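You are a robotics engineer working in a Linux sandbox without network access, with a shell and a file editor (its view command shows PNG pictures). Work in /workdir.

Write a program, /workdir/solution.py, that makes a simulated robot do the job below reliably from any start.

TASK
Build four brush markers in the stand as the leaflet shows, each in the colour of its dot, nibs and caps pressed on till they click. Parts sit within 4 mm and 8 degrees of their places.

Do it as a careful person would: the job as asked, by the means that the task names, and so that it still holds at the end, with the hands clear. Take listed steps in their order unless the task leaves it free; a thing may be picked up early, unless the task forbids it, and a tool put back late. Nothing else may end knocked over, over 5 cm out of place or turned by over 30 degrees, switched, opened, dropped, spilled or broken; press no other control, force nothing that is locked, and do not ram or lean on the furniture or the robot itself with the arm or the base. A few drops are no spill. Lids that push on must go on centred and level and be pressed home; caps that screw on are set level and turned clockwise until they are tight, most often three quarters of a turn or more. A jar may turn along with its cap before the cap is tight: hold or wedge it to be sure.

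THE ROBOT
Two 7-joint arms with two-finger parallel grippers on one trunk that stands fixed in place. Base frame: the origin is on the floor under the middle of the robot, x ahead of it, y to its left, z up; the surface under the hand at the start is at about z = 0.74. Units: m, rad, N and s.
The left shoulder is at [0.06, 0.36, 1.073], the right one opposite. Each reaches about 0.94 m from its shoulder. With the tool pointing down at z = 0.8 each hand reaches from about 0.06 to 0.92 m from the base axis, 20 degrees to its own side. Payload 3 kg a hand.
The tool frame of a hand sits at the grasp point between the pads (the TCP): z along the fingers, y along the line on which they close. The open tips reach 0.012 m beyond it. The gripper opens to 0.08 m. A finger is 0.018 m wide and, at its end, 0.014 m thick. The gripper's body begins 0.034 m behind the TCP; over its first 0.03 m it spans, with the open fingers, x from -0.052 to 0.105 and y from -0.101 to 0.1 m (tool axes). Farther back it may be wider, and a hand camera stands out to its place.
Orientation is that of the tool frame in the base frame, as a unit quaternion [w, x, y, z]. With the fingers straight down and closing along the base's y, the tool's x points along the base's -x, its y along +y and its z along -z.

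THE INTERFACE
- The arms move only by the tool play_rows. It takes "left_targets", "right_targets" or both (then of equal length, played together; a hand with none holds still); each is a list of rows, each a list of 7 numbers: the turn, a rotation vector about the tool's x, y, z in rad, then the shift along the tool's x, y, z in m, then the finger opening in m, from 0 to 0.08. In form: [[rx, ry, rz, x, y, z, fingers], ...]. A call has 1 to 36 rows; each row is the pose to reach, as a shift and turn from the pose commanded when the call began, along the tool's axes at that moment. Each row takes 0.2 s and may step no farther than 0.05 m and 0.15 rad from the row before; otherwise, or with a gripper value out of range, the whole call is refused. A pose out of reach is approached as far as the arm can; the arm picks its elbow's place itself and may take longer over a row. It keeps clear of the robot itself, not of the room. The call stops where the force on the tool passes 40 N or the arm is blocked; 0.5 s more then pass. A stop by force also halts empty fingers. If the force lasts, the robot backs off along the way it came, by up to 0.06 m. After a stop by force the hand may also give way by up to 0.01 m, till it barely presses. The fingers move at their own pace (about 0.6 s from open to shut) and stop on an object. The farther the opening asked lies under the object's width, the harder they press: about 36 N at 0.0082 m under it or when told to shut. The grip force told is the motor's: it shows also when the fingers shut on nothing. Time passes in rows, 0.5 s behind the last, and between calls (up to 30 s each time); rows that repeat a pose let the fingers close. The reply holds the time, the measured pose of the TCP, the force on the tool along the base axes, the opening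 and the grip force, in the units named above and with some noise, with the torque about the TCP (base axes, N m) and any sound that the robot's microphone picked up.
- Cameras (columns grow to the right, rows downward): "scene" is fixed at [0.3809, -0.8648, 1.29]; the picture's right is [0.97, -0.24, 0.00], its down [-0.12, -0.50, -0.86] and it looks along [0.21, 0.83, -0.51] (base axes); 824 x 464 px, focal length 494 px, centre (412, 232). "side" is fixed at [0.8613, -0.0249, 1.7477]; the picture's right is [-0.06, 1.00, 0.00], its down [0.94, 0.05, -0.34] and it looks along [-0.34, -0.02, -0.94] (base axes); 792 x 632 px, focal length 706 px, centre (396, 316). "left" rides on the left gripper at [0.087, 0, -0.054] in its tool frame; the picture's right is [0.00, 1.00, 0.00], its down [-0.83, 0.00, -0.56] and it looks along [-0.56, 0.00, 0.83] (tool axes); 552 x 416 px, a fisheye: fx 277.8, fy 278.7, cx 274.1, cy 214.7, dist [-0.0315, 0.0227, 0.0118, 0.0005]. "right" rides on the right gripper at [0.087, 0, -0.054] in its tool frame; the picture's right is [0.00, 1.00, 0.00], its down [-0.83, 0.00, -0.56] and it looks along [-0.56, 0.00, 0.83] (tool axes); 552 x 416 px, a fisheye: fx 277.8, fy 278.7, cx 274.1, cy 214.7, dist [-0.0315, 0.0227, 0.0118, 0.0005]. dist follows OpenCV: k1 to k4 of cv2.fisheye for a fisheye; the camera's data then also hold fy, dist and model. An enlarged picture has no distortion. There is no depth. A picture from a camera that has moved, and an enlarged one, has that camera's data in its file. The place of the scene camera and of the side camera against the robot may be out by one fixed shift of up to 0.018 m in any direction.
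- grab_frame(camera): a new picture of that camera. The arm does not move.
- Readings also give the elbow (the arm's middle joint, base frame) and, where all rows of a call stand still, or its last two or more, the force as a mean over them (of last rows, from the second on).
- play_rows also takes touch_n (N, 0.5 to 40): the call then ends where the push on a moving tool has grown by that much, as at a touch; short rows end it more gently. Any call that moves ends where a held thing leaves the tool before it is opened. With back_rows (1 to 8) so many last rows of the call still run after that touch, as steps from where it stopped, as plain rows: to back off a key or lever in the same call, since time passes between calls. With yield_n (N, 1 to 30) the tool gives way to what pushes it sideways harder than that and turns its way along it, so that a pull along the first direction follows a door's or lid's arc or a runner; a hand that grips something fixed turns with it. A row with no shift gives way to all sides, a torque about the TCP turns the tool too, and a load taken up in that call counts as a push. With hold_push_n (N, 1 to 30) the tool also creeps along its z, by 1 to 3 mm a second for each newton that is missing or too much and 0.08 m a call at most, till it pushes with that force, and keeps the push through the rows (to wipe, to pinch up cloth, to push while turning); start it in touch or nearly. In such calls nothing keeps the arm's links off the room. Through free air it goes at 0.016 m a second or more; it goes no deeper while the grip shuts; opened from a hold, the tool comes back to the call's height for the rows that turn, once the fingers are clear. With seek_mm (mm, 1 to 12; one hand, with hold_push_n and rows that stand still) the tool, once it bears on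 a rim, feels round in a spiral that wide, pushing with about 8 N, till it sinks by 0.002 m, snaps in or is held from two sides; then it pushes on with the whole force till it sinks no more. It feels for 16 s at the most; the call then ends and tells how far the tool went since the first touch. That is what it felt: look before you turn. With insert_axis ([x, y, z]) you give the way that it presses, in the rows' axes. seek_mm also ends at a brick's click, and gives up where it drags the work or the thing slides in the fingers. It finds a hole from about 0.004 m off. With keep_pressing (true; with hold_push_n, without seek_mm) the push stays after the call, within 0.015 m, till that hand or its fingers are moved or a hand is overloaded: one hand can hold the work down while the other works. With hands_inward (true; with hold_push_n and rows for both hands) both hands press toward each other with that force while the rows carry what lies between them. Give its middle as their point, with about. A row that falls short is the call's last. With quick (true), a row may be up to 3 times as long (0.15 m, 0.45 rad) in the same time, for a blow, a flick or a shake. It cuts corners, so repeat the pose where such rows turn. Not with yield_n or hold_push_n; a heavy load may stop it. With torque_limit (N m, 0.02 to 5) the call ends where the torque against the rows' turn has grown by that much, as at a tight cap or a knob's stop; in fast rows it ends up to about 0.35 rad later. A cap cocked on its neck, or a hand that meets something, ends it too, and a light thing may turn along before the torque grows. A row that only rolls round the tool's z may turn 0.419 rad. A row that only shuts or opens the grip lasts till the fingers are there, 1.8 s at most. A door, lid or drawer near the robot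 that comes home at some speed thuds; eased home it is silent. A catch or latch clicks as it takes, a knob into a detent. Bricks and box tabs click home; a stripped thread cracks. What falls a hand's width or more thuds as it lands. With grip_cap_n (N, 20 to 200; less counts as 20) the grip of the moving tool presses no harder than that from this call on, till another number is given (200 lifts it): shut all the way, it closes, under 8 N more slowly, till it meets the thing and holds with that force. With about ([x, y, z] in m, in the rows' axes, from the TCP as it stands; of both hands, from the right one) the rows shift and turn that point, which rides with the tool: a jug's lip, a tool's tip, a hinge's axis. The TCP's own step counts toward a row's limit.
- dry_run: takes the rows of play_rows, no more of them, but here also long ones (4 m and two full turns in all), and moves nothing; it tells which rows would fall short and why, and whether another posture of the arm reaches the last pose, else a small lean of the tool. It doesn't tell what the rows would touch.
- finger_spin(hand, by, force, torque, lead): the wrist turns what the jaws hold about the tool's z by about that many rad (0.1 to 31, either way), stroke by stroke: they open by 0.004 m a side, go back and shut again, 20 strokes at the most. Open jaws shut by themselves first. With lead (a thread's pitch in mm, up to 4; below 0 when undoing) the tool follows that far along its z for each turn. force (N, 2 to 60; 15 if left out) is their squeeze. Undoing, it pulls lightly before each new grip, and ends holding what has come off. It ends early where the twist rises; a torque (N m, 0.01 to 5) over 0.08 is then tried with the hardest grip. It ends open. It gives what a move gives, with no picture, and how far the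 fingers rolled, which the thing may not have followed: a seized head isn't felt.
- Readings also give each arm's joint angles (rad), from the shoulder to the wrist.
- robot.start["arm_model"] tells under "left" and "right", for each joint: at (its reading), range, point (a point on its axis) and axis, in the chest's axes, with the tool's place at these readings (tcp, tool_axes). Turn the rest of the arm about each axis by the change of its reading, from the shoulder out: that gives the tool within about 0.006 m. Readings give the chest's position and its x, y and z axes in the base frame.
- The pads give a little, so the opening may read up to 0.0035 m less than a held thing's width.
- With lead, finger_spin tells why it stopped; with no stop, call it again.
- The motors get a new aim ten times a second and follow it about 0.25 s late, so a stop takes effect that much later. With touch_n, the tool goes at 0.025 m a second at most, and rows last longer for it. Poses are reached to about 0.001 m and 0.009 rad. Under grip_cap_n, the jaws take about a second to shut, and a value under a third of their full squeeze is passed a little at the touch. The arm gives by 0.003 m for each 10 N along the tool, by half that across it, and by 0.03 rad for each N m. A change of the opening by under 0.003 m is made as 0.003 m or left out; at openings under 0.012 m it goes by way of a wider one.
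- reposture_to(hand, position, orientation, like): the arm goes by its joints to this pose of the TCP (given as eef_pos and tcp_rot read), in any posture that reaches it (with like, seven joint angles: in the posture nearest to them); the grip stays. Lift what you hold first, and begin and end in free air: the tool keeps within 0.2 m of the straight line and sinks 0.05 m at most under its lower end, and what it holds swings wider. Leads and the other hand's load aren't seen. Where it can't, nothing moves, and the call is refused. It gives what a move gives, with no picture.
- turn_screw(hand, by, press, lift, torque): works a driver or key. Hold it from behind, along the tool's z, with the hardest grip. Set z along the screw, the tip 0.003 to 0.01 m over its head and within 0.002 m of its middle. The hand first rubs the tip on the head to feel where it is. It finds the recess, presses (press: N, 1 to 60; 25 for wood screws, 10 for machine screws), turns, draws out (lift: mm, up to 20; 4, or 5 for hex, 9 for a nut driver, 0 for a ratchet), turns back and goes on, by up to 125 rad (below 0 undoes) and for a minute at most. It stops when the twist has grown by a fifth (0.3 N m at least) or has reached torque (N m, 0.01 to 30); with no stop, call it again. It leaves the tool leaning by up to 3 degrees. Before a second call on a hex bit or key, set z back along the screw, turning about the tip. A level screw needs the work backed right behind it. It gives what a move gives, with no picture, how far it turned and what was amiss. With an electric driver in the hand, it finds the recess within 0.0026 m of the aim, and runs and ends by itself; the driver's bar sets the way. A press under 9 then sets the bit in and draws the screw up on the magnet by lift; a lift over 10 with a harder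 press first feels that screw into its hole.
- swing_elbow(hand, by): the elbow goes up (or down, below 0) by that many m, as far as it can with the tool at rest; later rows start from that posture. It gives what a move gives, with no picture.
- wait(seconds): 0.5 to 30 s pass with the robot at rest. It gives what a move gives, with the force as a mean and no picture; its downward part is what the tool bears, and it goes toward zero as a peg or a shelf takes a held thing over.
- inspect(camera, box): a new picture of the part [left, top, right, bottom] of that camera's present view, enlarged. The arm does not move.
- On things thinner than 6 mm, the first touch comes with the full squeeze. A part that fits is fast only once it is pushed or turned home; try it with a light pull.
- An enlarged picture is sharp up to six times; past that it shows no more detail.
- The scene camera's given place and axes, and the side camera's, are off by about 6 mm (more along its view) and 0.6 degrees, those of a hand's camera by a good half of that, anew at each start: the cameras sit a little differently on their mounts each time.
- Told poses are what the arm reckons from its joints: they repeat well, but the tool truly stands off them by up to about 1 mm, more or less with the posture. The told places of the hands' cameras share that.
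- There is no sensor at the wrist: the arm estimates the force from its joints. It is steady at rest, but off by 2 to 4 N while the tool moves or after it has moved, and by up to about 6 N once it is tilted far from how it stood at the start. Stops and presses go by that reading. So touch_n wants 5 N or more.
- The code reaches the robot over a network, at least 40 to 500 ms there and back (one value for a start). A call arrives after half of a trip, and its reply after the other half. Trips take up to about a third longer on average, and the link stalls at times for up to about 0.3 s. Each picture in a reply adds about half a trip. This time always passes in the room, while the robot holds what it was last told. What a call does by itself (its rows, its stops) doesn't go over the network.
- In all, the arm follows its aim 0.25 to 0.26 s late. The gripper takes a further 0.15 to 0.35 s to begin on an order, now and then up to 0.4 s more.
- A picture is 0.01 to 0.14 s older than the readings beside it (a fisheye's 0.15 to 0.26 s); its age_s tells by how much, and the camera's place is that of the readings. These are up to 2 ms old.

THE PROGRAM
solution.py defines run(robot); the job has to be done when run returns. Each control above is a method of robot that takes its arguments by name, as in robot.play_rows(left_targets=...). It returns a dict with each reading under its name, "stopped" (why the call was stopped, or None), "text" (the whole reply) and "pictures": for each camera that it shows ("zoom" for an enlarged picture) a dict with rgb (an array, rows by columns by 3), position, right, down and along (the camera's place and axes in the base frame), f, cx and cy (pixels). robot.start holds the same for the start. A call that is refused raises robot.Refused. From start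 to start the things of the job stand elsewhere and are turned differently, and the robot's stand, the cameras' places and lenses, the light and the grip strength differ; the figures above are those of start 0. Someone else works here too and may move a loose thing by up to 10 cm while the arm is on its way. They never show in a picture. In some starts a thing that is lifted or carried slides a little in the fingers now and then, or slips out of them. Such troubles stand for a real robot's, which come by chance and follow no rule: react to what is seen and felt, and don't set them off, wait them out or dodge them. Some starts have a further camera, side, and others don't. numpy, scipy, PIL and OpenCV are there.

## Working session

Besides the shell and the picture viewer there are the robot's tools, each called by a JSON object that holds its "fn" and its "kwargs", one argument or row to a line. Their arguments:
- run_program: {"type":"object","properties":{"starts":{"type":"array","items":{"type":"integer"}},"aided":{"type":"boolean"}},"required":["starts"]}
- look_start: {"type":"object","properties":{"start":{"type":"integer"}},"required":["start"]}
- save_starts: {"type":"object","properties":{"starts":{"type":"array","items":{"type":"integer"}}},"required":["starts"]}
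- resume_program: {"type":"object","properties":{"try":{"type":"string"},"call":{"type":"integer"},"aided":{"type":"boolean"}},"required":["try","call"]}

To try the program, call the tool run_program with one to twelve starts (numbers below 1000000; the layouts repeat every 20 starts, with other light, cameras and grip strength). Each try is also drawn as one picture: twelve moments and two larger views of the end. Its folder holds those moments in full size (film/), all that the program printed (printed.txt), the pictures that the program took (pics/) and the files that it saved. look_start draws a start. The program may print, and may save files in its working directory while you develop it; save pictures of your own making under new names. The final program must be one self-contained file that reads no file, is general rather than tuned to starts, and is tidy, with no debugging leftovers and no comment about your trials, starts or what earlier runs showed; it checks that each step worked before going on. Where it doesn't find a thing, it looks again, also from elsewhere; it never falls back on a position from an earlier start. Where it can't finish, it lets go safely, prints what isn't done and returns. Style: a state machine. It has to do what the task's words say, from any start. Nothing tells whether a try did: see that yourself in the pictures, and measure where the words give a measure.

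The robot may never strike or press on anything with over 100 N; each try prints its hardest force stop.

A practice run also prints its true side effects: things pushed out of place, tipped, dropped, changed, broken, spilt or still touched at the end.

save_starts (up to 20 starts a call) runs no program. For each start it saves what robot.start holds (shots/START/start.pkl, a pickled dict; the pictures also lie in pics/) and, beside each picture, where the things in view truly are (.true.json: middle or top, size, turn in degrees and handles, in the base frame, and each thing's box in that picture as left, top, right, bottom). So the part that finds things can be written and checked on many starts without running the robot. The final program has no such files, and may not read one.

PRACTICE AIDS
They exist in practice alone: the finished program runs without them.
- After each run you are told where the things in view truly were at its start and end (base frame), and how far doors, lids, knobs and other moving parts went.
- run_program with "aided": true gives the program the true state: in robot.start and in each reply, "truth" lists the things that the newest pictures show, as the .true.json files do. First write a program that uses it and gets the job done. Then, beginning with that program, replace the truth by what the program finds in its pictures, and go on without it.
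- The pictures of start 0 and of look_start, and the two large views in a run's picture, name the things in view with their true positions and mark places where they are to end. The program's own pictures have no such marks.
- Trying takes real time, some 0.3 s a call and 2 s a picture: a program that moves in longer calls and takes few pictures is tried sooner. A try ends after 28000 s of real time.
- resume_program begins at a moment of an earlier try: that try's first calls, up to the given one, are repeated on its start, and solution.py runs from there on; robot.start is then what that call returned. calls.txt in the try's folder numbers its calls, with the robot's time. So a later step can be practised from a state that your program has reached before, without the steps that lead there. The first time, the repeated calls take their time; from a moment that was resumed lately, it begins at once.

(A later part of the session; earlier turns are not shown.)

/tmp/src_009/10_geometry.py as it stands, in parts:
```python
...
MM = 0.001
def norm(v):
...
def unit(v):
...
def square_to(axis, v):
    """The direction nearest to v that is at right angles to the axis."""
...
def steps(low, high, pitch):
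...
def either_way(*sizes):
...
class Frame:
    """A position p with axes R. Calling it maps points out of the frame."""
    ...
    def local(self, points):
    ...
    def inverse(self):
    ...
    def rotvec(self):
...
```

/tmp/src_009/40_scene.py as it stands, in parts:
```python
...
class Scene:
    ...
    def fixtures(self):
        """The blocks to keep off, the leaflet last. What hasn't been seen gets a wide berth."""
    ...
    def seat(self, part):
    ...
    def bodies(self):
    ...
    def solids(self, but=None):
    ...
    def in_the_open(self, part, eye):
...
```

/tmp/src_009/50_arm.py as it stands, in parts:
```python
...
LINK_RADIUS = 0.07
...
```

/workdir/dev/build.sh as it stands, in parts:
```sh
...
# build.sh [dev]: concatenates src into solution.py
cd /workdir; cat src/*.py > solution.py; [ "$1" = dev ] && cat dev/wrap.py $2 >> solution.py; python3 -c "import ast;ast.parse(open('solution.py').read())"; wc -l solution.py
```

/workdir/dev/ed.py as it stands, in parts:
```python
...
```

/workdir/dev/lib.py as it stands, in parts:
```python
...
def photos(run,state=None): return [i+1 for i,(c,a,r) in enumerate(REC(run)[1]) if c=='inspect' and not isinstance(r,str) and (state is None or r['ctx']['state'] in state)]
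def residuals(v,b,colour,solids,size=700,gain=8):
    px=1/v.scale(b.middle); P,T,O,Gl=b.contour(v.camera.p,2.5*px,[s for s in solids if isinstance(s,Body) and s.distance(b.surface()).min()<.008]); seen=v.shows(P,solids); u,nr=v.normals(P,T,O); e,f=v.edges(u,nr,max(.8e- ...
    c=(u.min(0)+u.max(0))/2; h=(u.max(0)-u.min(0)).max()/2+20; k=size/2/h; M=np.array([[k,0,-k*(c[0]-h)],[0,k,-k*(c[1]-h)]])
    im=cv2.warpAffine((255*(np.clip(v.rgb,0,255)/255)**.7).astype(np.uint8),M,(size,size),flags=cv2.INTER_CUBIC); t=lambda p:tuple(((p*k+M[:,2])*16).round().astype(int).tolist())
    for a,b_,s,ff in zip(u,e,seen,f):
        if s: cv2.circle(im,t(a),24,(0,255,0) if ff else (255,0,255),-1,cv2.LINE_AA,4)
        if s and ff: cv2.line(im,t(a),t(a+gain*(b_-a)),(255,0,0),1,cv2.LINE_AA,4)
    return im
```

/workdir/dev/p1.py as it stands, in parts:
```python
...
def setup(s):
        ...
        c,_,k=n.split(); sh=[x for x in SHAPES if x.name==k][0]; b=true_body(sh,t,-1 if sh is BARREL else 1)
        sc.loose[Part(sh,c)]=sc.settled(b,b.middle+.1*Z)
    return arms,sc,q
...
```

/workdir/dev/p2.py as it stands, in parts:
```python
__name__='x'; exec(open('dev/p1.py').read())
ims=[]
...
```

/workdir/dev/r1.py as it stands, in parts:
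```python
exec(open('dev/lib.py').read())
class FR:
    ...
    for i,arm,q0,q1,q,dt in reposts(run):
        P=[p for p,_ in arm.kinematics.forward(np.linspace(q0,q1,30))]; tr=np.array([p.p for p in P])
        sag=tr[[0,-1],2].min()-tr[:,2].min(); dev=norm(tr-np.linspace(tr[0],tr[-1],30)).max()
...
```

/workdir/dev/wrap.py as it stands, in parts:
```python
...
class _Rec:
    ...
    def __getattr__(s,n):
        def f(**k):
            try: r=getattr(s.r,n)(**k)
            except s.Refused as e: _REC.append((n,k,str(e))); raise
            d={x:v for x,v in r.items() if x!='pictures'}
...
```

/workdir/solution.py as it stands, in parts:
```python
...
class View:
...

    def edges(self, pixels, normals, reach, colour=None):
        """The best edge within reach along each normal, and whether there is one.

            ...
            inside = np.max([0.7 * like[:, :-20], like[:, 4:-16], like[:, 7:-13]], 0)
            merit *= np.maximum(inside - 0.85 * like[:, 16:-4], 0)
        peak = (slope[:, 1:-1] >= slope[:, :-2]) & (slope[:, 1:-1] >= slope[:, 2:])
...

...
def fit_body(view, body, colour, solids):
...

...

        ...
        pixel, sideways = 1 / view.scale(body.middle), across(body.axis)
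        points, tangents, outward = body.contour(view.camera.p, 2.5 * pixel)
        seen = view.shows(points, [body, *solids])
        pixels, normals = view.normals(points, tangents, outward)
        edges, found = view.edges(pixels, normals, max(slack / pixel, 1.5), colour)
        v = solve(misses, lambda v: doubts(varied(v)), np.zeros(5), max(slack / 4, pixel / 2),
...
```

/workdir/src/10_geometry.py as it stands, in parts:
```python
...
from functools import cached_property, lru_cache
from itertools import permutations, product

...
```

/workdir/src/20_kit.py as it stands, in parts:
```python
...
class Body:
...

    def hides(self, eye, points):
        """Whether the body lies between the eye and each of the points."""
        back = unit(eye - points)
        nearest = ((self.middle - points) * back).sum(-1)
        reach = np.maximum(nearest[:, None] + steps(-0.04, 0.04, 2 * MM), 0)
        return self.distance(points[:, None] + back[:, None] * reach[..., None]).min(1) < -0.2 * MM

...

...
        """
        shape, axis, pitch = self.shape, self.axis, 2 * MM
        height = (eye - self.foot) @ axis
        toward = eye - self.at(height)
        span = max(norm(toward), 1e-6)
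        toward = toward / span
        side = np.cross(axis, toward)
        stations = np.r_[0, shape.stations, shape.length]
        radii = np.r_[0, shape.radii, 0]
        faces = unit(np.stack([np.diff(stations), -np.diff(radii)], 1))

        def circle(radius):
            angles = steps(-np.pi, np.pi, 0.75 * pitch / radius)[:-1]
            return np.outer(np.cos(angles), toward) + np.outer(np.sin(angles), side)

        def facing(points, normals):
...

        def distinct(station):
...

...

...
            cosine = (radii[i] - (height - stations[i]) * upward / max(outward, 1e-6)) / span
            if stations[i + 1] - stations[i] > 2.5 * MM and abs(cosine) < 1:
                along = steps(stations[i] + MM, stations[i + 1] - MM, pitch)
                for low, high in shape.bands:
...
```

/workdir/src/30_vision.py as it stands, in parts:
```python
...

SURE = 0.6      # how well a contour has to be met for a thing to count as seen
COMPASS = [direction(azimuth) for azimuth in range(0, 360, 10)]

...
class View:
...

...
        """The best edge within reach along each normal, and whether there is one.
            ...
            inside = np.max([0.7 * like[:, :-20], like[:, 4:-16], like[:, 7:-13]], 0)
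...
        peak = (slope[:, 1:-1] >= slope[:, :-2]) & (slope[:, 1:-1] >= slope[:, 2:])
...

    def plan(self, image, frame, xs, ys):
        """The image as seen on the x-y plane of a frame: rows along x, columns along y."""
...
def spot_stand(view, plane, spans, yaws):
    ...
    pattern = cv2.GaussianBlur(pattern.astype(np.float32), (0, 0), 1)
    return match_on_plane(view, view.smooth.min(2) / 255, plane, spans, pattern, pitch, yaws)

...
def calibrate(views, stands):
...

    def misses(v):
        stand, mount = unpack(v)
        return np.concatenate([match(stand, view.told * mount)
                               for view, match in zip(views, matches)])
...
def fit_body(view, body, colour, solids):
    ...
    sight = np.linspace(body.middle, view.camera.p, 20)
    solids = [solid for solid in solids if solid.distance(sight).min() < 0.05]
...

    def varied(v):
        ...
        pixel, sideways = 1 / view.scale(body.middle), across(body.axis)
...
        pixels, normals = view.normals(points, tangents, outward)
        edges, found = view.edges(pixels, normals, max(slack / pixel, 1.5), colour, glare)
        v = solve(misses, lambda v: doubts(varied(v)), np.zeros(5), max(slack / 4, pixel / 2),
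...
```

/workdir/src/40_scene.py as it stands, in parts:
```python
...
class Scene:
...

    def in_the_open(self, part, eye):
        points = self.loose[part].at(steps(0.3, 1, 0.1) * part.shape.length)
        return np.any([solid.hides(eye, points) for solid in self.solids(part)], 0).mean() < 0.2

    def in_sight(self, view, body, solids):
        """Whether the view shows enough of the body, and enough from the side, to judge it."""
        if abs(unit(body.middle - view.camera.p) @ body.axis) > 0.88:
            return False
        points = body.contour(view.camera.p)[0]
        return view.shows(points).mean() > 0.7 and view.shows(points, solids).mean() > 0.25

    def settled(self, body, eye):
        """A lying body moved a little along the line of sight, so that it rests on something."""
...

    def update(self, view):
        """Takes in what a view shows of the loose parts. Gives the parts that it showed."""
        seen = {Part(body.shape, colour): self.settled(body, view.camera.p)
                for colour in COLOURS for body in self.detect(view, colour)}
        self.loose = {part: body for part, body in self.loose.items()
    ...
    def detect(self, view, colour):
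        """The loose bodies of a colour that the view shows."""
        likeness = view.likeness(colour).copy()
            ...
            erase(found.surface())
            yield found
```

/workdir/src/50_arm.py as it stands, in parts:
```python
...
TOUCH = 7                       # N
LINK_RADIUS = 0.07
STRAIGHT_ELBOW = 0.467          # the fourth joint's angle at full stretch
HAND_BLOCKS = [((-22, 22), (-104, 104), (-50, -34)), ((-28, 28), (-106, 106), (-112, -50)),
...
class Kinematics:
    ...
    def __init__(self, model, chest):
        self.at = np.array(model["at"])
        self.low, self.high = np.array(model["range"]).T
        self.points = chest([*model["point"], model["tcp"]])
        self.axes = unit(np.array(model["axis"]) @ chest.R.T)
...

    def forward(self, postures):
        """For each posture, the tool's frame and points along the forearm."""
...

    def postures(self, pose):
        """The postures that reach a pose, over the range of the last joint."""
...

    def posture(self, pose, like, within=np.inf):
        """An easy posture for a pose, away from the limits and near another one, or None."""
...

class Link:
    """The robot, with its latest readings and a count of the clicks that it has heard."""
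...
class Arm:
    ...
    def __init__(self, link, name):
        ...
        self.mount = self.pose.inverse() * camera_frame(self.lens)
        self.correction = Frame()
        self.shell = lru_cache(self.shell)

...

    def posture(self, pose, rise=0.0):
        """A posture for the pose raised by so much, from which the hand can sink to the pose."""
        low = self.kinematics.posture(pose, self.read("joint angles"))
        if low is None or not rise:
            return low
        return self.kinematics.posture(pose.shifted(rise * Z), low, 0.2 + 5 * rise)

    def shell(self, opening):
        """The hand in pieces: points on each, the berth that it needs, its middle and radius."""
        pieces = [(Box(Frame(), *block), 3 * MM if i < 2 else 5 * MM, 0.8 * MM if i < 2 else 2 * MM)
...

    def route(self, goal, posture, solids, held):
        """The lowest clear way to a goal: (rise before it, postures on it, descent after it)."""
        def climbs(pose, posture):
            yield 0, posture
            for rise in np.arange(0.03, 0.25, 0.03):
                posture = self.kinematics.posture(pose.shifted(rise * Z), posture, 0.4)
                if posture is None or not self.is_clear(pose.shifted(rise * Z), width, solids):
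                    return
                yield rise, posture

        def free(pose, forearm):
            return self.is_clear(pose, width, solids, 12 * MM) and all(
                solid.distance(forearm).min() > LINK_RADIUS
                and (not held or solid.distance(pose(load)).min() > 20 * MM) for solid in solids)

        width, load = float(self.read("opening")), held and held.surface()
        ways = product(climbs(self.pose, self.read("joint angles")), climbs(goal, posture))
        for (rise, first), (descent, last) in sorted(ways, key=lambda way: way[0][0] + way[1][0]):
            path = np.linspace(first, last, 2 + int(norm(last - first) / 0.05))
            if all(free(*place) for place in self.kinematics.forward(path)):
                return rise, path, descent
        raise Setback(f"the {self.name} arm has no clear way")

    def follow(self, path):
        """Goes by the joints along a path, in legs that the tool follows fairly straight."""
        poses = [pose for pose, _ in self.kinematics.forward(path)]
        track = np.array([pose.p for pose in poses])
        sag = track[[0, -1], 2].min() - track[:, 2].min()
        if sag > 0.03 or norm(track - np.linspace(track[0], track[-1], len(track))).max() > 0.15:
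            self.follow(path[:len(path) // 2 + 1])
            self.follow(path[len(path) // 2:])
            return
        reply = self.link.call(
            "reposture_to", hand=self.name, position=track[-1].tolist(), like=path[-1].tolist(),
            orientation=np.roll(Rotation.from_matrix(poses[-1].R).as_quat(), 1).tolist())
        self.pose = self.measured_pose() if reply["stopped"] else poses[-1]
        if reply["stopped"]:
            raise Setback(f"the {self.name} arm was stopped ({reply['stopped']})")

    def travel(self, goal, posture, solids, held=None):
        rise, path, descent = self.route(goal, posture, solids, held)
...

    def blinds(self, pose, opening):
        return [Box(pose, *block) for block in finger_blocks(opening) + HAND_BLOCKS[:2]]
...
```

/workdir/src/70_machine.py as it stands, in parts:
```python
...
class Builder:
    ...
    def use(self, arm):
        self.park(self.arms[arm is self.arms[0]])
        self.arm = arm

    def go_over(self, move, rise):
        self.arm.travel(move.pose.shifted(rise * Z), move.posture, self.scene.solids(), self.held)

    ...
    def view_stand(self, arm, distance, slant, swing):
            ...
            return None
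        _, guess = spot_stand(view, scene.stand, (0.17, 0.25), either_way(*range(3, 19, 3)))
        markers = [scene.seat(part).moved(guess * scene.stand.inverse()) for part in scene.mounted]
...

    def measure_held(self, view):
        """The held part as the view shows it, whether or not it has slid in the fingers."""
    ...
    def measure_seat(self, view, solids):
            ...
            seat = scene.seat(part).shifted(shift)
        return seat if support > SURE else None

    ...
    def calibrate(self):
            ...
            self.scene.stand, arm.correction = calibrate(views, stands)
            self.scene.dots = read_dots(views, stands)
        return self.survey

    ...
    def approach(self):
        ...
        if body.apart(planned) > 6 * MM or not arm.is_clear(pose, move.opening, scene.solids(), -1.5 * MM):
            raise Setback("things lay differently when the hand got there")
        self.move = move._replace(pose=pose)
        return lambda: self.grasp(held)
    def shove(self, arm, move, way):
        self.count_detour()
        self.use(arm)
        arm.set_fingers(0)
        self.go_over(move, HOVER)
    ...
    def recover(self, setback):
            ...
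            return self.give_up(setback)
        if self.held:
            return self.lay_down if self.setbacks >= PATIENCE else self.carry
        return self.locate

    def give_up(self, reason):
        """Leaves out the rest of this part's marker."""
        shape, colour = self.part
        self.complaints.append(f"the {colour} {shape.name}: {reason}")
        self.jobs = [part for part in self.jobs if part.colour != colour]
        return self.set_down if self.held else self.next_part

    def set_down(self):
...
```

View /workdir/out/a.jpg

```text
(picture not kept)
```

```bash
cd /workdir; cp -r src /tmp/src_009
cat > /tmp/e.py <<'E'
exec(open('dev/ed.py').read())
span(K,"    def hides(self, eye, points):",None,'''    def hides(self, eye, points):
        """Whether the body lies between the eye and each of the points."""
        back = unit(eye - points)
        nearest = ((self.middle - points) * back).sum(-1)
        reach = np.maximum(nearest[:, None] + steps(-0.04, 0.04, 2 * MM), 0)
        return self.distance(points[:, None] + back[:, None] * reach[..., None]).min(1) < -0.2 * MM

    def contour(self, eye, finest=0, others=()):
        """Where its colour is seen to end: points, tangents, outward directions, glare.

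        Glare is where a face is seen so flat that it may look white. Left out are the borders
        of stripes narrower than finest, and outlines that overlap this or the other bodies.
        """
        shape, axis, pitch = self.shape, self.axis, 2 * MM
        height = (eye - self.foot) @ axis
        toward = eye - self.at(height)
        span = max(norm(toward), 1e-6)
        toward = toward / span
        side = np.cross(axis, toward)
        stations = np.r_[0, shape.stations, shape.length]
        radii = np.r_[0, shape.radii, 0]
        faces = unit(np.stack([np.diff(stations), -np.diff(radii)], 1))

        def circle(radius):
            angles = steps(-np.pi, np.pi, 0.75 * pitch / radius)[:-1]
            return np.outer(np.cos(angles), toward) + np.outer(np.sin(angles), side)

        def facing(points, normals):
            return (unit(eye - points) * normals).sum(1, keepdims=True)

        def distinct(station):
            return (abs(np.r_[0, shape.bands.ravel()] - station) < finest).sum() < 2

        def piece(points, tangents, outward, glare=0.0):
            return np.stack(np.broadcast_arrays(points, tangents, outward, glare), 1)

        def flanks(i, outward, upward):
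            cosine = (radii[i] - (height - stations[i]) * upward / max(outward, 1e-6)) / span
            if stations[i + 1] - stations[i] > 2.5 * MM and abs(cosine) < 1:
                along = steps(stations[i] + MM, stations[i + 1] - MM, pitch)
                for low, high in shape.bands:
                    along = along[(along < low - MM) | (along > high + MM)]
                for sign in (-1, 1):
                    radial = cosine * toward + sign * np.sqrt(1 - cosine ** 2) * side
                    yield piece(self.at(along) + np.outer(shape.radius_at(along), radial),
                                outward * axis - upward * radial, outward * radial + upward * axis)

        def rims(i, outward, upward):
            convex = i and faces[i - 1, 0] * upward > faces[i - 1, 1] * outward
            if convex and radii[i] > MM and distinct(stations[i]):
                radials = circle(radii[i])
                points = self.at(stations[i]) + radii[i] * radials
                below, above = (face[0] * radials + face[1] * axis for face in faces[i - 1:i + 1])
                low, high = facing(points, below), facing(points, above)
                yield piece(points, np.cross(axis, radials), unit(below * abs(high) + above * abs(low)),
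                            (i == 1) & (0 < low) & (low < 0.25))[(low * high < 0)[:, 0]]

        def border(station, sign):
            radials = circle(shape.radius)
            points = self.at(station) + shape.radius * radials
            front = (facing(points, radials)[:, 0] > 0.35) & distinct(station)
            return piece(points, np.cross(axis, radials), sign * axis)[front]

        outline = np.vstack([line for i, face in enumerate(faces)
                             for lines in (flanks, rims) for line in lines(i, *face)])
        beyond = eye + 3 * (outline[:, 0] + 0.5 * MM * outline[:, 2] - eye)
        free = ~np.any([body.hides(eye, beyond) for body in (self, *others)], 0)
        borders = [border(*edge) for band in shape.bands for edge in zip(band, (1, -1))]
        points, tangents, outward, glare = np.vstack([outline[free], *borders]).swapaxes(0, 1)
        return points, tangents, outward, glare[:, :1]


''')
sub(VI,"def edges(self, pixels, normals, reach, colour=None):","def edges(self, pixels, normals, reach, colour=None, glare=0):")
sub(VI,"merit *= np.maximum(inside - 0.85 * like[:, 16:-4], 0)","merit *= np.maximum(np.maximum(inside, glare) - 0.85 * like[:, 16:-4], 0)")
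sub(VI,"""        points, tangents, outward = body.contour(view.camera.p, 2.5 * pixel)
        seen = view.shows(points, [body, *solids])""","""        points, tangents, outward, glare = body.contour(view.camera.p, 2.5 * pixel, touching)
        seen = view.shows(points, solids)""")
sub(VI,"max(slack / pixel, 1.5), colour)","max(slack / pixel, 1.5), colour, glare)")
sub(VI,"""    solids = [solid for solid in solids if solid.distance(sight).min() < 0.05]
""","""    solids = [solid for solid in solids if solid.distance(sight).min() < 0.05]
    touching = [solid for solid in solids
                if isinstance(solid, Body) and solid.distance(body.surface()).min() < 8 * MM]
""")
sub('dev/lib.py',"P,T,O=b.contour(v.camera.p,2.5*px); seen=v.shows(P,[b,*solids])","P,T,O,Gl=b.contour(v.camera.p,2.5*px,[s for s in solids if isinstance(s,Body) and s.distance(b.surface()).min()<.008]); seen=v.shows(P,solids)")
sub('dev/lib.py',"1.5),colour)\n    c=","1.5),colour,Gl)\n    c=")
E
python3 /tmp/e.py; cat > dev/a1.py <<'E'
exec(open('dev/lib.py').read())
for R in sys.argv[1:]:
  last=None
  for n in photos(R,['align','check']):
    v,s,p,h=ctx(R,n); base=Part(BARREL,p.colour)
    if v.state=='check':
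        q,b=fit_body(v,s.seat(p),p.colour,s.solids(p)); q2,c=fit_body(v,s.seat(base),p.colour,s.solids(base))
        print(n,'check',p.colour,p.shape.name,f'{q:.2f} barrel {q2:.2f}',((b.foot-c.at(p.shape.seat-BARREL.seat))*1e3).round(1)); continue
    key=(p,round(v.tool.p[2],2))
    if key==last or p.shape is BARREL: continue
    last=key
    q,b=fit_body(v,h.moved(v.tool),p.colour,s.solids()); g=b.moved(v.tool.inverse()); q2,c=fit_body(v,s.seat(base),p.colour,s.solids(base)+[b])
    print(n,p.colour,p.shape.name,f'{q:.2f} prior {bite_on(h)*1e3:.1f} bite {bite_on(g)*1e3:.1f} st {-g.foot@g.axis*1e3:.1f} seat {q2:.2f}',((c.at(.086)-s.seat(base).at(.086))*1e3).round(1))
E
python3 dev/a1.py 009_start11r; cat > /tmp/t.py <<'E'
exec(open('dev/lib.py').read())
R='009_start11r'; ims=[]
for n in photos(R,['refind_stand'])[::7]:
    v,s,p,h=ctx(R,n); c,g=spot_stand(v,s.stand,(0.17,0.25),either_way(*range(3,19,3)))
    st,q=fit_stand(v,g,[s.seat(x) for x in s.mounted]); st2,q2=fit_stand(v,s.stand,[h.moved(v.tool)]+[s.seat(x) for x in s.mounted])
    print(n,round(c,2),((g.p-s.stand.p)*1e3).round(),np.degrees(g.rotvec()[2]).round(),round(q,2),round(q2,2))
E
python3 /tmp/t.py
```

```text
66 check purple barrel 0.90 barrel 0.90 [0. 0. 0.]
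87 check teal barrel 0.89 barrel 0.89 [0. 0. 0.]
109 check yellow barrel 0.93 barrel 0.93 [0. 0. 0.]
131 check pink barrel 0.95 barrel 0.95 [0. 0. 0.]
147 purple cartridge 0.75 prior 12.0 bite 13.4 st 78.4 seat 0.63 [ 0.5 -0.2 -1.2]
179 purple cartridge 0.79 prior 13.2 bite 13.3 st 78.2 seat 0.77 [ 0.7 -0.3 -0.7]
184 check purple cartridge 0.79 barrel 0.83 [-1.  -0.2  0.5]
197 teal cartridge 0.84 prior 12.0 bite 12.8 st 77.9 seat 0.61 [ 0.7  0.1 -1.2]
303 teal cartridge 0.85 prior 3.9 bite 4.2 st 77.9 seat 0.78 [ 1.2 -0.  -0.8]
308 check teal cartridge 0.86 barrel 0.81 [-0.6 -0.5  0.2]
324 yellow cartridge 0.76 prior 12.0 bite 12.7 st 78.5 seat 0.64 [ 0.3  0.2 -1. ]
326 yellow cartridge 0.76 prior 12.7 bite 13.1 st 78.3 seat 0.76 [ 0.5 -0.  -0.8]
331 check yellow cartridge 0.87 barrel 0.82 [-0.7 -0.4  0.3]
347 pink cartridge 0.88 prior 12.0 bite 13.2 st 78.4 seat 0.84 [ 0.7  0.7 -1. ]
349 pink cartridge 0.84 prior 13.3 bite 13.7 st 78.2 seat 0.92 [ 0.6  0.7 -0.7]
354 check pink cartridge 0.86 barrel 0.95 [-0.7 -0.3  0.3]
441 teal nib 0.90 prior 7.2 bite 6.3 st 20.4 seat 0.74 [ 0.4  0.8 -0.8]
443 teal nib 0.94 prior 6.3 bite 6.5 st 20.5 seat 0.73 [ 0.5  0.7 -0.3]
498 yellow nib 0.88 prior 7.2 bite 6.2 st 19.9 seat 0.72 [-0.2  0.8 -1.2]
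500 yellow nib 0.93 prior 6.2 bite 6.3 st 20.0 seat 0.79 [ 0.   0.7 -0.8]
510 check yellow nib 0.97 barrel 0.77 [0.5 0.1 0.4]
529 pink nib 0.94 prior 7.2 bite 6.5 st 20.1 seat 0.89 [ 0.3  1.1 -1.3]
531 pink nib 0.96 prior 6.7 bite 6.7 st 20.2 seat 0.96 [ 0.4  1.2 -0.9]
541 check pink nib 0.99 barrel 0.95 [ 0.1 -0.   0.4]
558 yellow cap 0.91 prior 9.0 bite 7.5 st 29.0 seat 0.54 [1.6 0.6 0.6]
627 yellow cap 0.83 prior 6.4 bite 7.2 st 29.0 seat 0.75 [-0.   0.3 -0.9]
635 check yellow cap 0.88 barrel 0.85 [-0.1 -0.   0.5]
650 pink cap 0.97 prior 9.0 bite 8.5 st 29.7 seat 0.85 [-0.1  0.7 -0.7]
652 pink cap 0.93 prior 8.5 bite 8.6 st 29.8 seat 0.91 [ 0.3  0.6 -0.8]
662 check pink cap 0.89 barrel 0.94 [-1.3 -0.1  0.9]
152 0.38 [-107.   56.    0.] -0.0 0.26 0.96
172 0.38 [  72. -127.    0.] -12.0 0.19 0.97
212 0.4 [ -32. -114.    0.] 3.0 0.21 0.99
235 0.37 [-107.   56.    0.] -0.0 0.21 0.93
255 0.37 [  70. -123.    0.] -12.0 0.17 0.95
275 0.4 [ -32. -114.    0.] 3.0 0.19 0.98
589 0.57 [ 1. -1.  0.] 0.0 0.95 0.95
```

```bash
cd /workdir; cat > /tmp/t.py <<'E'
exec(open('dev/lib.py').read())
R='009_start11r'; ims=[]
for n in (147,558,443):
    v,s,p,h=ctx(R,n); base=Part(BARREL,p.colour); so=s.solids(base)+[h.moved(v.tool)]
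    q,b=fit_body(v,s.seat(base),p.colour,so); ims.append(residuals(v,b,p.colour,so,640,4)[200:,100:540])
tile(ims,3)
E
python3 /tmp/t.py
```

```text
(no output)
```

View /workdir/out/a.jpg

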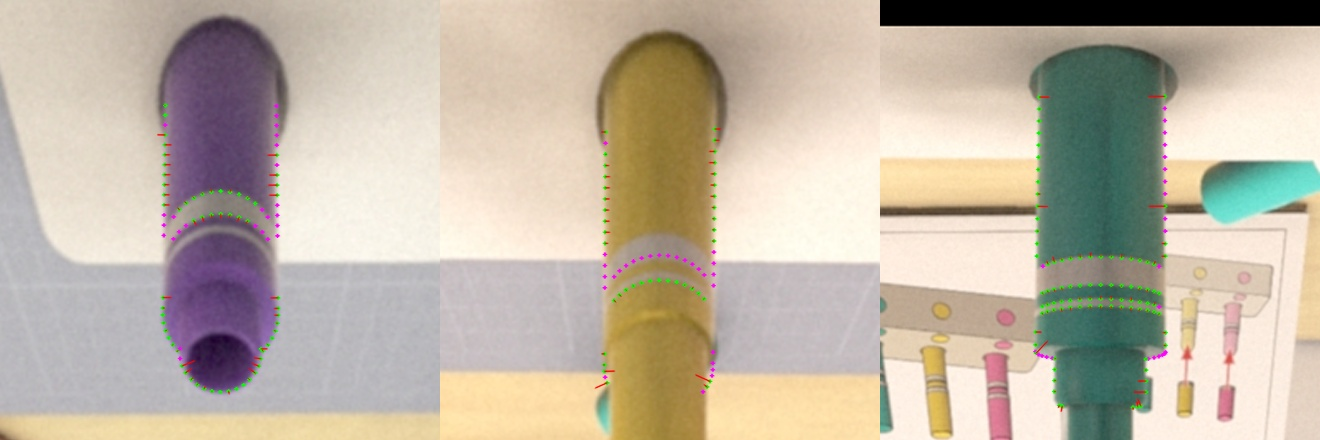

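```bash
cd /workdir; cat > /tmp/e.py <<'E'
exec(open('dev/ed.py').read())
# edges
span(VI,"    def edges(self,","    def plan(self,",'''    def edges(self, pixels, normals, reach, fitness=lambda spots: 1):
        """The best edge within reach along each normal, and whether there is one."""
        count = int(2 * reach) + 3
        offsets = np.arange(-count, count + 1) / 2
        lines = pixels[:, None] + normals[:, None] * offsets[:, None]
        shades = sample(self.smooth, lines)
        slope = norm(shades[:, 4:] - shades[:, :-4])
        offsets = offsets[2:-2]
        merit = slope / (slope + 15) * (1 - 0.3 * (offsets / reach) ** 2) * fitness(lines[:, 2:-2])
        peak = (slope[:, 1:-1] >= slope[:, :-2]) & (slope[:, 1:-1] >= slope[:, 2:])
        merit = merit[:, 1:-1] * peak
        rows, best = np.arange(len(pixels)), merit.argmax(1)
        before, at, after = (slope[rows, best + k] for k in range(3))
        shift = np.clip((before - after) / np.minimum(before - 2 * at + after, -1e-6), -1, 1) / 4
        found = (merit[rows, best] > 0.13) & (at > 5)
        return pixels + normals * (offsets[best + 1] + shift)[:, None], found

''')
sub(VI,'''    def misses(v):
        new = varied(v)
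''','''    def colour_ends(spots):
        def like(offset):
            return sample(view.likeness(colour), spots + offset * normals[:, None])

        inside = np.max([like(-1.5), like(-3), 0.7 * like(-max(5, 1.8 * MM / pixel))], 0)
        return np.maximum(np.maximum(inside, glare) - 0.85 * like(3), 0)

    def misses(v):
        new = varied(v)
''')
sub(VI,"max(slack / pixel, 1.5), colour, glare)","max(slack / pixel, 1.5), colour_ends)")
sub(VI,"2.5 * pixel, touching)","3 * pixel, touching)")
sub(K,"            return (abs(np.r_[0, shape.bands.ravel()] - station) < finest).sum() < 2",
"""            widths = abs(np.r_[0, shape.bands.ravel()] - station) * span / norm(eye - self.at(station))
            return (widths < finest).sum() < 2""")
sub(VI,"""SURE = 0.6      # how well a contour has to be met for a thing to count as seen
""","""SURE = 0.6      # how well a contour has to be met for a thing to count as found
LIKELY = 0.45   # the same for a thing that is just where it is expected
""")
sub(VI,"""    return match_on_plane(view, view.smooth.min(2) / 255, plane, spans, pattern, pitch, yaws)""",
"""    paleness = view.smooth.min(2) / 255
    for blind in view.blinds:
        if isinstance(blind, Body):
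            fill_hull(paleness, view.project(blind.surface()), float(np.quantile(paleness, 0.75)))
    return match_on_plane(view, paleness, plane, spans, pattern, pitch, yaws)""")
span('dev/lib.py',"def residuals(","    c=(u.min(0)",'''def residuals(v,b,colour,solids,size=700,gain=8):
    px=1/v.scale(b.middle); P,T,O,Gl=b.contour(v.camera.p,3*px,[s for s in solids if isinstance(s,Body) and s.distance(b.surface()).min()<.008]); seen=v.shows(P,solids); u,nr=v.normals(P,T,O)
    def ce(sp):
        like=lambda o:sample(v.likeness(colour),sp+o*nr[:,None])
        return np.maximum(np.maximum(np.max([like(-1.5),like(-3),.7*like(-max(5,1.8*MM/px))],0),Gl)-.85*like(3),0)
    e,f=v.edges(u,nr,max(.8e-3/px,1.5),ce)
''')
# scene
span(SC,"    def in_the_open(","    def in_sight(",'''    def in_the_open(self, part, eye):
        """Whether little hides the part from the eye, leaving aside what it stands in."""
        body, solids = self.loose[part], self.solids(part)
        points = (body.at(steps(0.1, 1, 0.05) * part.shape.length)
                  + 0.9 * part.shape.radius * square_to(body.axis, eye - body.middle))
        hidden = np.any([solid.hides(eye, points) for solid in solids], 0)
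        outside = np.all([solid.distance(points) > 0 for solid in solids], 0)
        return (hidden & outside).sum() <= 0.2 * outside.sum()

''')
span(SC,"    def settled(","    def update(",'''    def floors(self, points, rim=0.0):
        """The heights of the blocks' tops at each of the points, NaN where a block isn't."""
        return np.array([np.where((abs(box.frame.local(points)) < box.half + rim)[:, :2].all(1),
                                  box.frame.p[2] + box.half[2], np.nan) for box in self.fixtures()[:-1]])

    def settled(self, part, body, eye):
        """A lying body levelled unless it may be propped up, and moved in depth till it rests."""
        if abs(body.axis[2]) > 0.6:
            return body
        stations = steps(0, body.shape.length, 2 * MM)
        uneven = np.ptp(np.nanmax(self.floors(body.at(stations), 6 * MM), 0)) > MM
        crowded = any(other.distance(body.surface()).min() < 2 * MM
                      for key, other in self.loose.items() if key != part)
        if abs(body.axis[2]) < 0.06 or not (uneven or crowded):
            body = Body.around(body.shape, body.middle, square_to(Z, body.axis))
        keel = body.at(stations) - np.outer(body.shape.radius_at(stations), square_to(body.axis, Z))
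        ray = body.middle - eye
        doubt = 0.018 * abs(ray[2]) + MM
        gaps = keel[:, 2] - self.floors(keel)
        gap = gaps[gaps > -doubt].min(initial=np.inf)
        return body.shifted(ray * gap / abs(ray[2])) if gap < doubt else body

''')
sub(SC,"""        seen = {Part(body.shape, colour): self.settled(body, view.camera.p)
                for colour in COLOURS for body in self.detect(view, colour)}""","""        seen = {part: self.settled(part, body, view.camera.p)
                for colour in COLOURS for part, body in self.detect(view, colour)}""")
sub(SC,"            yield found\n","            yield Part(found.shape, colour), found\n")
sub(SC,'"""The loose bodies of a colour that the view shows."""','"""The loose parts of a colour that the view shows, each with its body."""')
sub('dev/p1.py',"sc.settled(b,","sc.settled(Part(sh,c),b,")
# kinematics
span(AR,"    def forward(self","    def postures(self",'''    def forward(self, posture):
        """The tool's frame, a point on each joint's axis, and the axes."""
        turns = Rotation.from_rotvec(self.axes * (posture - self.at)[:, None]).as_matrix()
        links = np.array(list(accumulate(turns, np.matmul)))
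        offsets = np.einsum("nij,nj->ni", links, np.diff(self.points, axis=0))
        points = np.cumsum([self.points[0], *offsets], 0)
        return (Frame(points[7], links[6] @ self.tool.as_matrix()), points[:7],
                np.einsum("nij,nj->ni", links, self.axes))

    def slide(self, posture, pose):
        """The posture that this one slides into as the tool goes to a pose close by, or None."""
        for _ in range(20):
            tool, points, axes = self.forward(posture)
            miss = np.r_[pose.p - tool.p, Frame(R=pose.R @ tool.R.T).rotvec()]
            if norm(miss) < 0.1 * MM:
                return posture
            slopes = np.c_[np.cross(axes, tool.p - points), axes]
            step = slopes @ np.linalg.solve(slopes.T @ slopes + 1e-3 * np.eye(6), miss)
            posture = np.clip(posture + step, self.low, self.high)
        return None

''')
sub(G,"from itertools import permutations, product","from itertools import accumulate, permutations, product")
sub(AR,"""        self.low, self.high = np.array(model["range"]).T
""","""        self.low, self.high = (np.array(model["range"]) + [0.07, -0.07]).T
        self.low[3] = LEAST_BEND
""")
sub(AR,"STRAIGHT_ELBOW = 0.467          # the fourth joint's angle at full stretch","LEAST_BEND = 0.6                # the elbow's angle a little short of full stretch")
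span(AR,"    def posture(self, pose, like, within","class Link",'''    def posture(self, pose, like):
        """An easy posture for a pose, away from the limits and near another one, or None."""
        postures = self.postures(pose)
        room = np.minimum(postures - self.low, self.high - postures) / [1, 1, 1, 2, 1, 1.5, 1]
        cost = (40 * (np.maximum(0.25 - room, 0) ** 2).sum(1) + 0.3 * postures[:, 2] ** 2
                + 0.15 * abs(postures - like).sum(1))
        return postures[cost.argmin()] if len(postures) else None


''')
span(AR,"    def posture(self, pose, rise=0.0):","    def shell(",'''    def posture(self, pose, rise=0.0):
        """A posture for the pose raised by so much, from which the hand can sink to the pose."""
        kinematics = self.kinematics
        midway = kinematics.posture(pose.shifted(rise / 2 * Z), self.read("joint angles"))
        if midway is None or kinematics.slide(midway, pose) is None:
            return None
        return kinematics.slide(midway, pose.shifted(rise * Z))

''')
span(AR,"    def route(self","    def blinds(",'''    def route(self, goal, posture, solids, held):
        """The lowest clear way to a goal: (rise before it, postures on it, descent after it)."""
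        def climbs(pose, posture):
            yield 0, posture
            for rise in np.arange(0.03, 0.28, 0.03):
                posture = self.kinematics.slide(posture, pose.shifted(rise * Z))
                if posture is None or not self.is_clear(pose.shifted(rise * Z), width, solids):
                    return
                yield rise, posture

        def free(posture, margin):
            pose, joints, _ = self.kinematics.forward(posture)
            forearm = np.vstack([np.linspace(joints[3], joints[4], 6), joints[6]])
            return self.is_clear(pose, width, solids, margin) and all(
                solid.distance(forearm).min() > LINK_RADIUS + margin
                and (not held or solid.distance(pose(load)).min() > 2 * margin) for solid in solids)

        width, load = float(self.read("opening")), held and held.surface()
        ways = sorted(product(climbs(self.pose, self.read("joint angles")), climbs(goal, posture)),
                      key=lambda way: way[0][0] + way[1][0])
        for widest, ((rise, first), (descent, last)) in product((18 * MM, 6 * MM), ways):
            path = np.linspace(first, last, 2 + int(norm(last - first) / 0.05))
            margins = np.minimum(0.03 * np.minimum(norm(path - first), norm(path - last)), widest)
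            if all(map(free, path[1:-1], margins[1:-1])):
                return rise, path, descent
        raise Setback(f"the {self.name} arm has no clear way")

    def follow(self, path):
        """Goes by the joints along a path, in shorter legs where the robot won't take a long one."""
        goal = self.kinematics.forward(path[-1])[0]
        try:
            stopped = self.link.call(
                "reposture_to", hand=self.name, position=goal.p.tolist(), like=path[-1].tolist(),
                orientation=np.roll(Rotation.from_matrix(goal.R).as_quat(), 1).tolist())["stopped"]
        except Setback:
            if len(path) < 6:
                self.move(goal)
            else:
                self.follow(path[:len(path) // 2 + 1])
                self.follow(path[len(path) // 2:])
            return
        self.pose = self.measured_pose() if stopped else goal
        if stopped:
            raise Setback(f"the {self.name} arm was stopped ({stopped})")

    def travel(self, goal, posture, solids, held=None):
        rise, path, descent = self.route(goal, posture, solids, held)
        if rise:
            self.move(self.pose.shifted(rise * Z))
        self.follow(path)
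        if descent:
            self.move(goal)

''')
sub(AR,"LINK_RADIUS = 0.07","LINK_RADIUS = 0.06")
sub(AR,"""        self.correction = Frame()
""","""        self.correction = Frame()   # how the camera sits on its mount
        self.datum = np.zeros(3)    # where this arm found the stand: the arms reckon a little apart
""")
# machine
sub(MA,"""        self.park(self.arms[arm is self.arms[0]])
        self.arm = arm
""","""        self.park(self.arms[arm is self.arms[0]])
        if arm.datum.any() and self.arm.datum.any():
            self.scene.stand = self.scene.stand.shifted(arm.datum - self.arm.datum)
        self.arm = arm
""")
sub(MA,"""            self.scene.dots = read_dots(views, stands)
""","""            self.scene.dots, arm.datum = read_dots(views, stands), self.scene.stand.p
""")
span(MA,"        _, guess = spot_stand(view, scene.stand, (0.17","    def measure_held",'''        if self.held:
            view.blinds.append(self.held.moved(view.tool))
        _, spotted = spot_stand(view, scene.stand, (0.17, 0.25), either_way(*range(3, 19, 3)))
        for guess in (spotted, scene.stand):
            markers = [scene.seat(part).moved(guess * scene.stand.inverse()) for part in scene.mounted]
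            stand, support = fit_stand(view, guess, markers)
            if support > SURE:
                return view, stand
        return None

''')
sub(MA,"        return seat if support > SURE else None","        return seat if support > LIKELY else None")
sub(MA,"""            raise Setback("things lay differently when the hand got there")
""","""            self.count_detour()
            return self.approach
""")
E
python3 /tmp/e.py; python3 dev/a1.py 009_start11r | grep -v "check.*barrel 0.* barrel"; cat > /tmp/t.py <<'E'
exec(open('dev/lib.py').read())
R='009_start11r'; ims=[]
for n in photos(R,['refind_stand'])[::7]:
    v,s,p,h=ctx(R,n); v.blinds.append(h.moved(v.tool)); c,g=spot_stand(v,s.stand,(0.17,0.25),either_way(*range(3,19,3)))
    st,q=fit_stand(v,g,[s.seat(x) for x in s.mounted])
    print(n,round(c,2),((g.p-s.stand.p)*1e3).round(),np.degrees(g.rotvec()[2]).round(),round(q,2))
E
python3 /tmp/t.py
```

```text
147 purple cartridge 0.75 prior 12.0 bite 13.4 st 78.4 seat 0.63 [ 0.5 -0.2 -1.2]
179 purple cartridge 0.79 prior 13.2 bite 13.3 st 78.2 seat 0.76 [ 0.6 -0.3 -0.7]
184 check purple cartridge 0.80 barrel 0.90 [-1.7  0.2  0.6]
197 teal cartridge 0.84 prior 12.0 bite 12.8 st 77.9 seat 0.70 [ 0.6  0.1 -1.1]
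303 teal cartridge 0.85 prior 3.9 bite 4.2 st 77.9 seat 0.82 [ 1.3 -0.  -0.9]
308 check teal cartridge 0.86 barrel 0.88 [-1.3 -0.2  0.4]
324 yellow cartridge 0.76 prior 12.0 bite 12.7 st 78.5 seat 0.64 [ 0.3  0.2 -1. ]
326 yellow cartridge 0.77 prior 12.7 bite 13.1 st 78.3 seat 0.80 [ 0.6 -0.  -0.9]
331 check yellow cartridge 0.87 barrel 0.87 [-0.6 -0.2  0.3]
347 pink cartridge 0.88 prior 12.0 bite 13.2 st 78.4 seat 0.84 [ 0.7  0.7 -1. ]
349 pink cartridge 0.84 prior 13.3 bite 13.7 st 78.2 seat 0.91 [ 0.6  0.7 -0.7]
354 check pink cartridge 0.86 barrel 0.95 [-0.7 -0.3  0.4]
441 teal nib 0.90 prior 7.2 bite 6.3 st 20.4 seat 0.73 [ 0.4  0.8 -0.8]
443 teal nib 0.94 prior 6.3 bite 6.4 st 20.4 seat 0.83 [ 0.7  0.7 -0.3]
498 yellow nib 0.88 prior 7.2 bite 6.2 st 19.9 seat 0.74 [-0.2  0.8 -1.2]
500 yellow nib 0.93 prior 6.2 bite 6.3 st 20.0 seat 0.86 [-0.   0.7 -0.8]
510 check yellow nib 0.97 barrel 0.84 [0.4 0.1 0.4]
529 pink nib 0.94 prior 7.2 bite 6.5 st 20.1 seat 0.90 [ 0.3  1.1 -1.3]
531 pink nib 0.96 prior 6.7 bite 6.7 st 20.2 seat 0.96 [ 0.4  1.2 -0.9]
541 check pink nib 0.99 barrel 0.95 [ 0.1 -0.   0.4]
558 yellow cap 0.91 prior 9.0 bite 7.5 st 29.0 seat 0.54 [1.6 0.6 0.6]
627 yellow cap 0.85 prior 6.4 bite 7.2 st 29.0 seat 0.74 [ 0.   0.3 -1. ]
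635 check yellow cap 0.88 barrel 0.89 [-0.1 -0.   0.5]
650 pink cap 0.97 prior 9.0 bite 8.5 st 29.7 seat 0.85 [-0.1  0.7 -0.7]
652 pink cap 0.93 prior 8.5 bite 8.6 st 29.8 seat 0.91 [ 0.3  0.6 -0.8]
662 check pink cap 0.89 barrel 0.95 [-1.3 -0.1  0.9]
152 0.4 [1. 2. 0.] -0.0 0.96
172 0.43 [-2.  2.  0.] -0.0 0.97
212 0.44 [ 1. -1.  0.] -0.0 0.99
235 0.37 [-107.   56.    0.] -0.0 0.21
255 0.45 [-2.  2.  0.] -0.0 0.97
275 0.44 [ 1. -1.  0.] -0.0 0.98
589 0.57 [ 1. -1.  0.] 0.0 0.95
```

```bash
cd /workdir; sed -i 's/arm.kinematics.forward(np.linspace(q0,q1,30))\]/map(lambda q:arm.kinematics.forward(q)[:2],np.linspace(q0,q1,30))]/' dev/r1.py; cat > /tmp/e.py <<'E'
exec(open('dev/ed.py').read())
sub('dev/wrap.py',"except s.Refused as e: _REC.append((n,k,str(e))); raise","except s.Refused as e: _REC.append((n,k,str(e))); _log('    refused',n); raise")
E
python3 /tmp/e.py; cat > dev/s.py <<'E'
import sys,glob,re
# summary of anomalies: s.py 014 [015_start3 ...]
for pat in sys.argv[1:]:
  for d in sorted(glob.glob(f'/workdir/runs/{pat}'+('' if '_' in pat else '_*')),key=lambda d:int(d.split('start')[1].rstrip('r'))):
    try: L=open(d+'/log.txt').read().split('\n')
    except OSError: print(d,'no log'); continue
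    out=[]; part=''; F=[]; low=[]; ref=0
    for l in L:
        w=l.split()
        if len(w)<3 or not w[1].startswith('#'):
            if l.strip(): out.append('\n'+l)
            continue
        if w[2]=='NEXT_PART' and len(w)>4: part=w[3][:2]+'.'+w[4][:3]
        elif w[2] in('RECOVER','GIVE_UP'): out.append(f"{w[1]} {part} {w[2][:3]}:"+' '.join(w[5:] if part and w[2]=='RECOVER' else w[3:])[:45])
        elif w[2] in('SEARCH','SHOVE','LAY_DOWN','REFIND_STAND','SET_DOWN','Traceback','TAMP'): out.append(f'{w[1]} {part} {w[2]}')
        elif 'heard: snap' in l: F.append(float(w[-1].rstrip(']')))
        elif 'heard:' in l: out.append(f"{w[1]} {part} "+('stop ' if 'stopped: None' not in l else '')+l.split('heard:')[1].split(' F')[0].replace('None','').strip())
        elif w[2]=='refused': ref+=1
        elif w[2] in('held','seat') and float(w[3])<.6: low.append(f'{w[1]}{w[2]}{w[3]}')
        elif w[2]=='END': end=' '.join(w)
    print('==',d.split('/')[-1],end,f'snaps {len(F)} {min(F,default=0):.0f}-{max(F,default=0):.0f}N ref {ref}',' '.join(low[:8])); 
    if out: print('  ','; '.join(out[:30]))
E
python3 dev/s.py 009_start11 | cut -c1-400; dev/build.sh dev; timeout 200 python3 dev/p1.py 11 7 0
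```

```text
== 009_start11 1151.4 #666 END real 1531 cpu 122 snaps 4 13-19N ref 0 #168seat0.58 #197seat0.57 #206seat0.56 #215seat0.54 #224seat0.54 #233seat0.53 #242seat0.54 #251seat0.54
   #147 pu.car REFIND_STAND; #156 pu.car REC:its seat wasn't where it had been seen; #159 pu.car REFIND_STAND; #165 pu.car REC:its seat wasn't where it had been seen; #168 pu.car REFIND_STAND; #174 pu.car REC:its seat wasn't where it had been seen; #197 te.car REFIND_STAND; #203 te.car REC:its seat wasn't where it had been seen; #206 te.car REFIND_STAND; #212 te.car REC:its seat wasn't where it ha
1739 solution.py
11 | | r,r r,r r,r r*,r | r,r r,r12 r,r r,r | 2s leaf 0.86 [ 0.21 -0.15] 3.0
7 | | r,r l,l6 r,r r,r | r,r r,r12 r*,r r,r | 3s leaf 0.80 [ 0.21 -0.1 ] 11.0
0 | | r,r r6,SHOVE20@0(2s) r*,SHOVE20@0(4s) r | r,r r,r r,r r,r | 11s leaf 0.80 [0.2  0.05] 7.0
```

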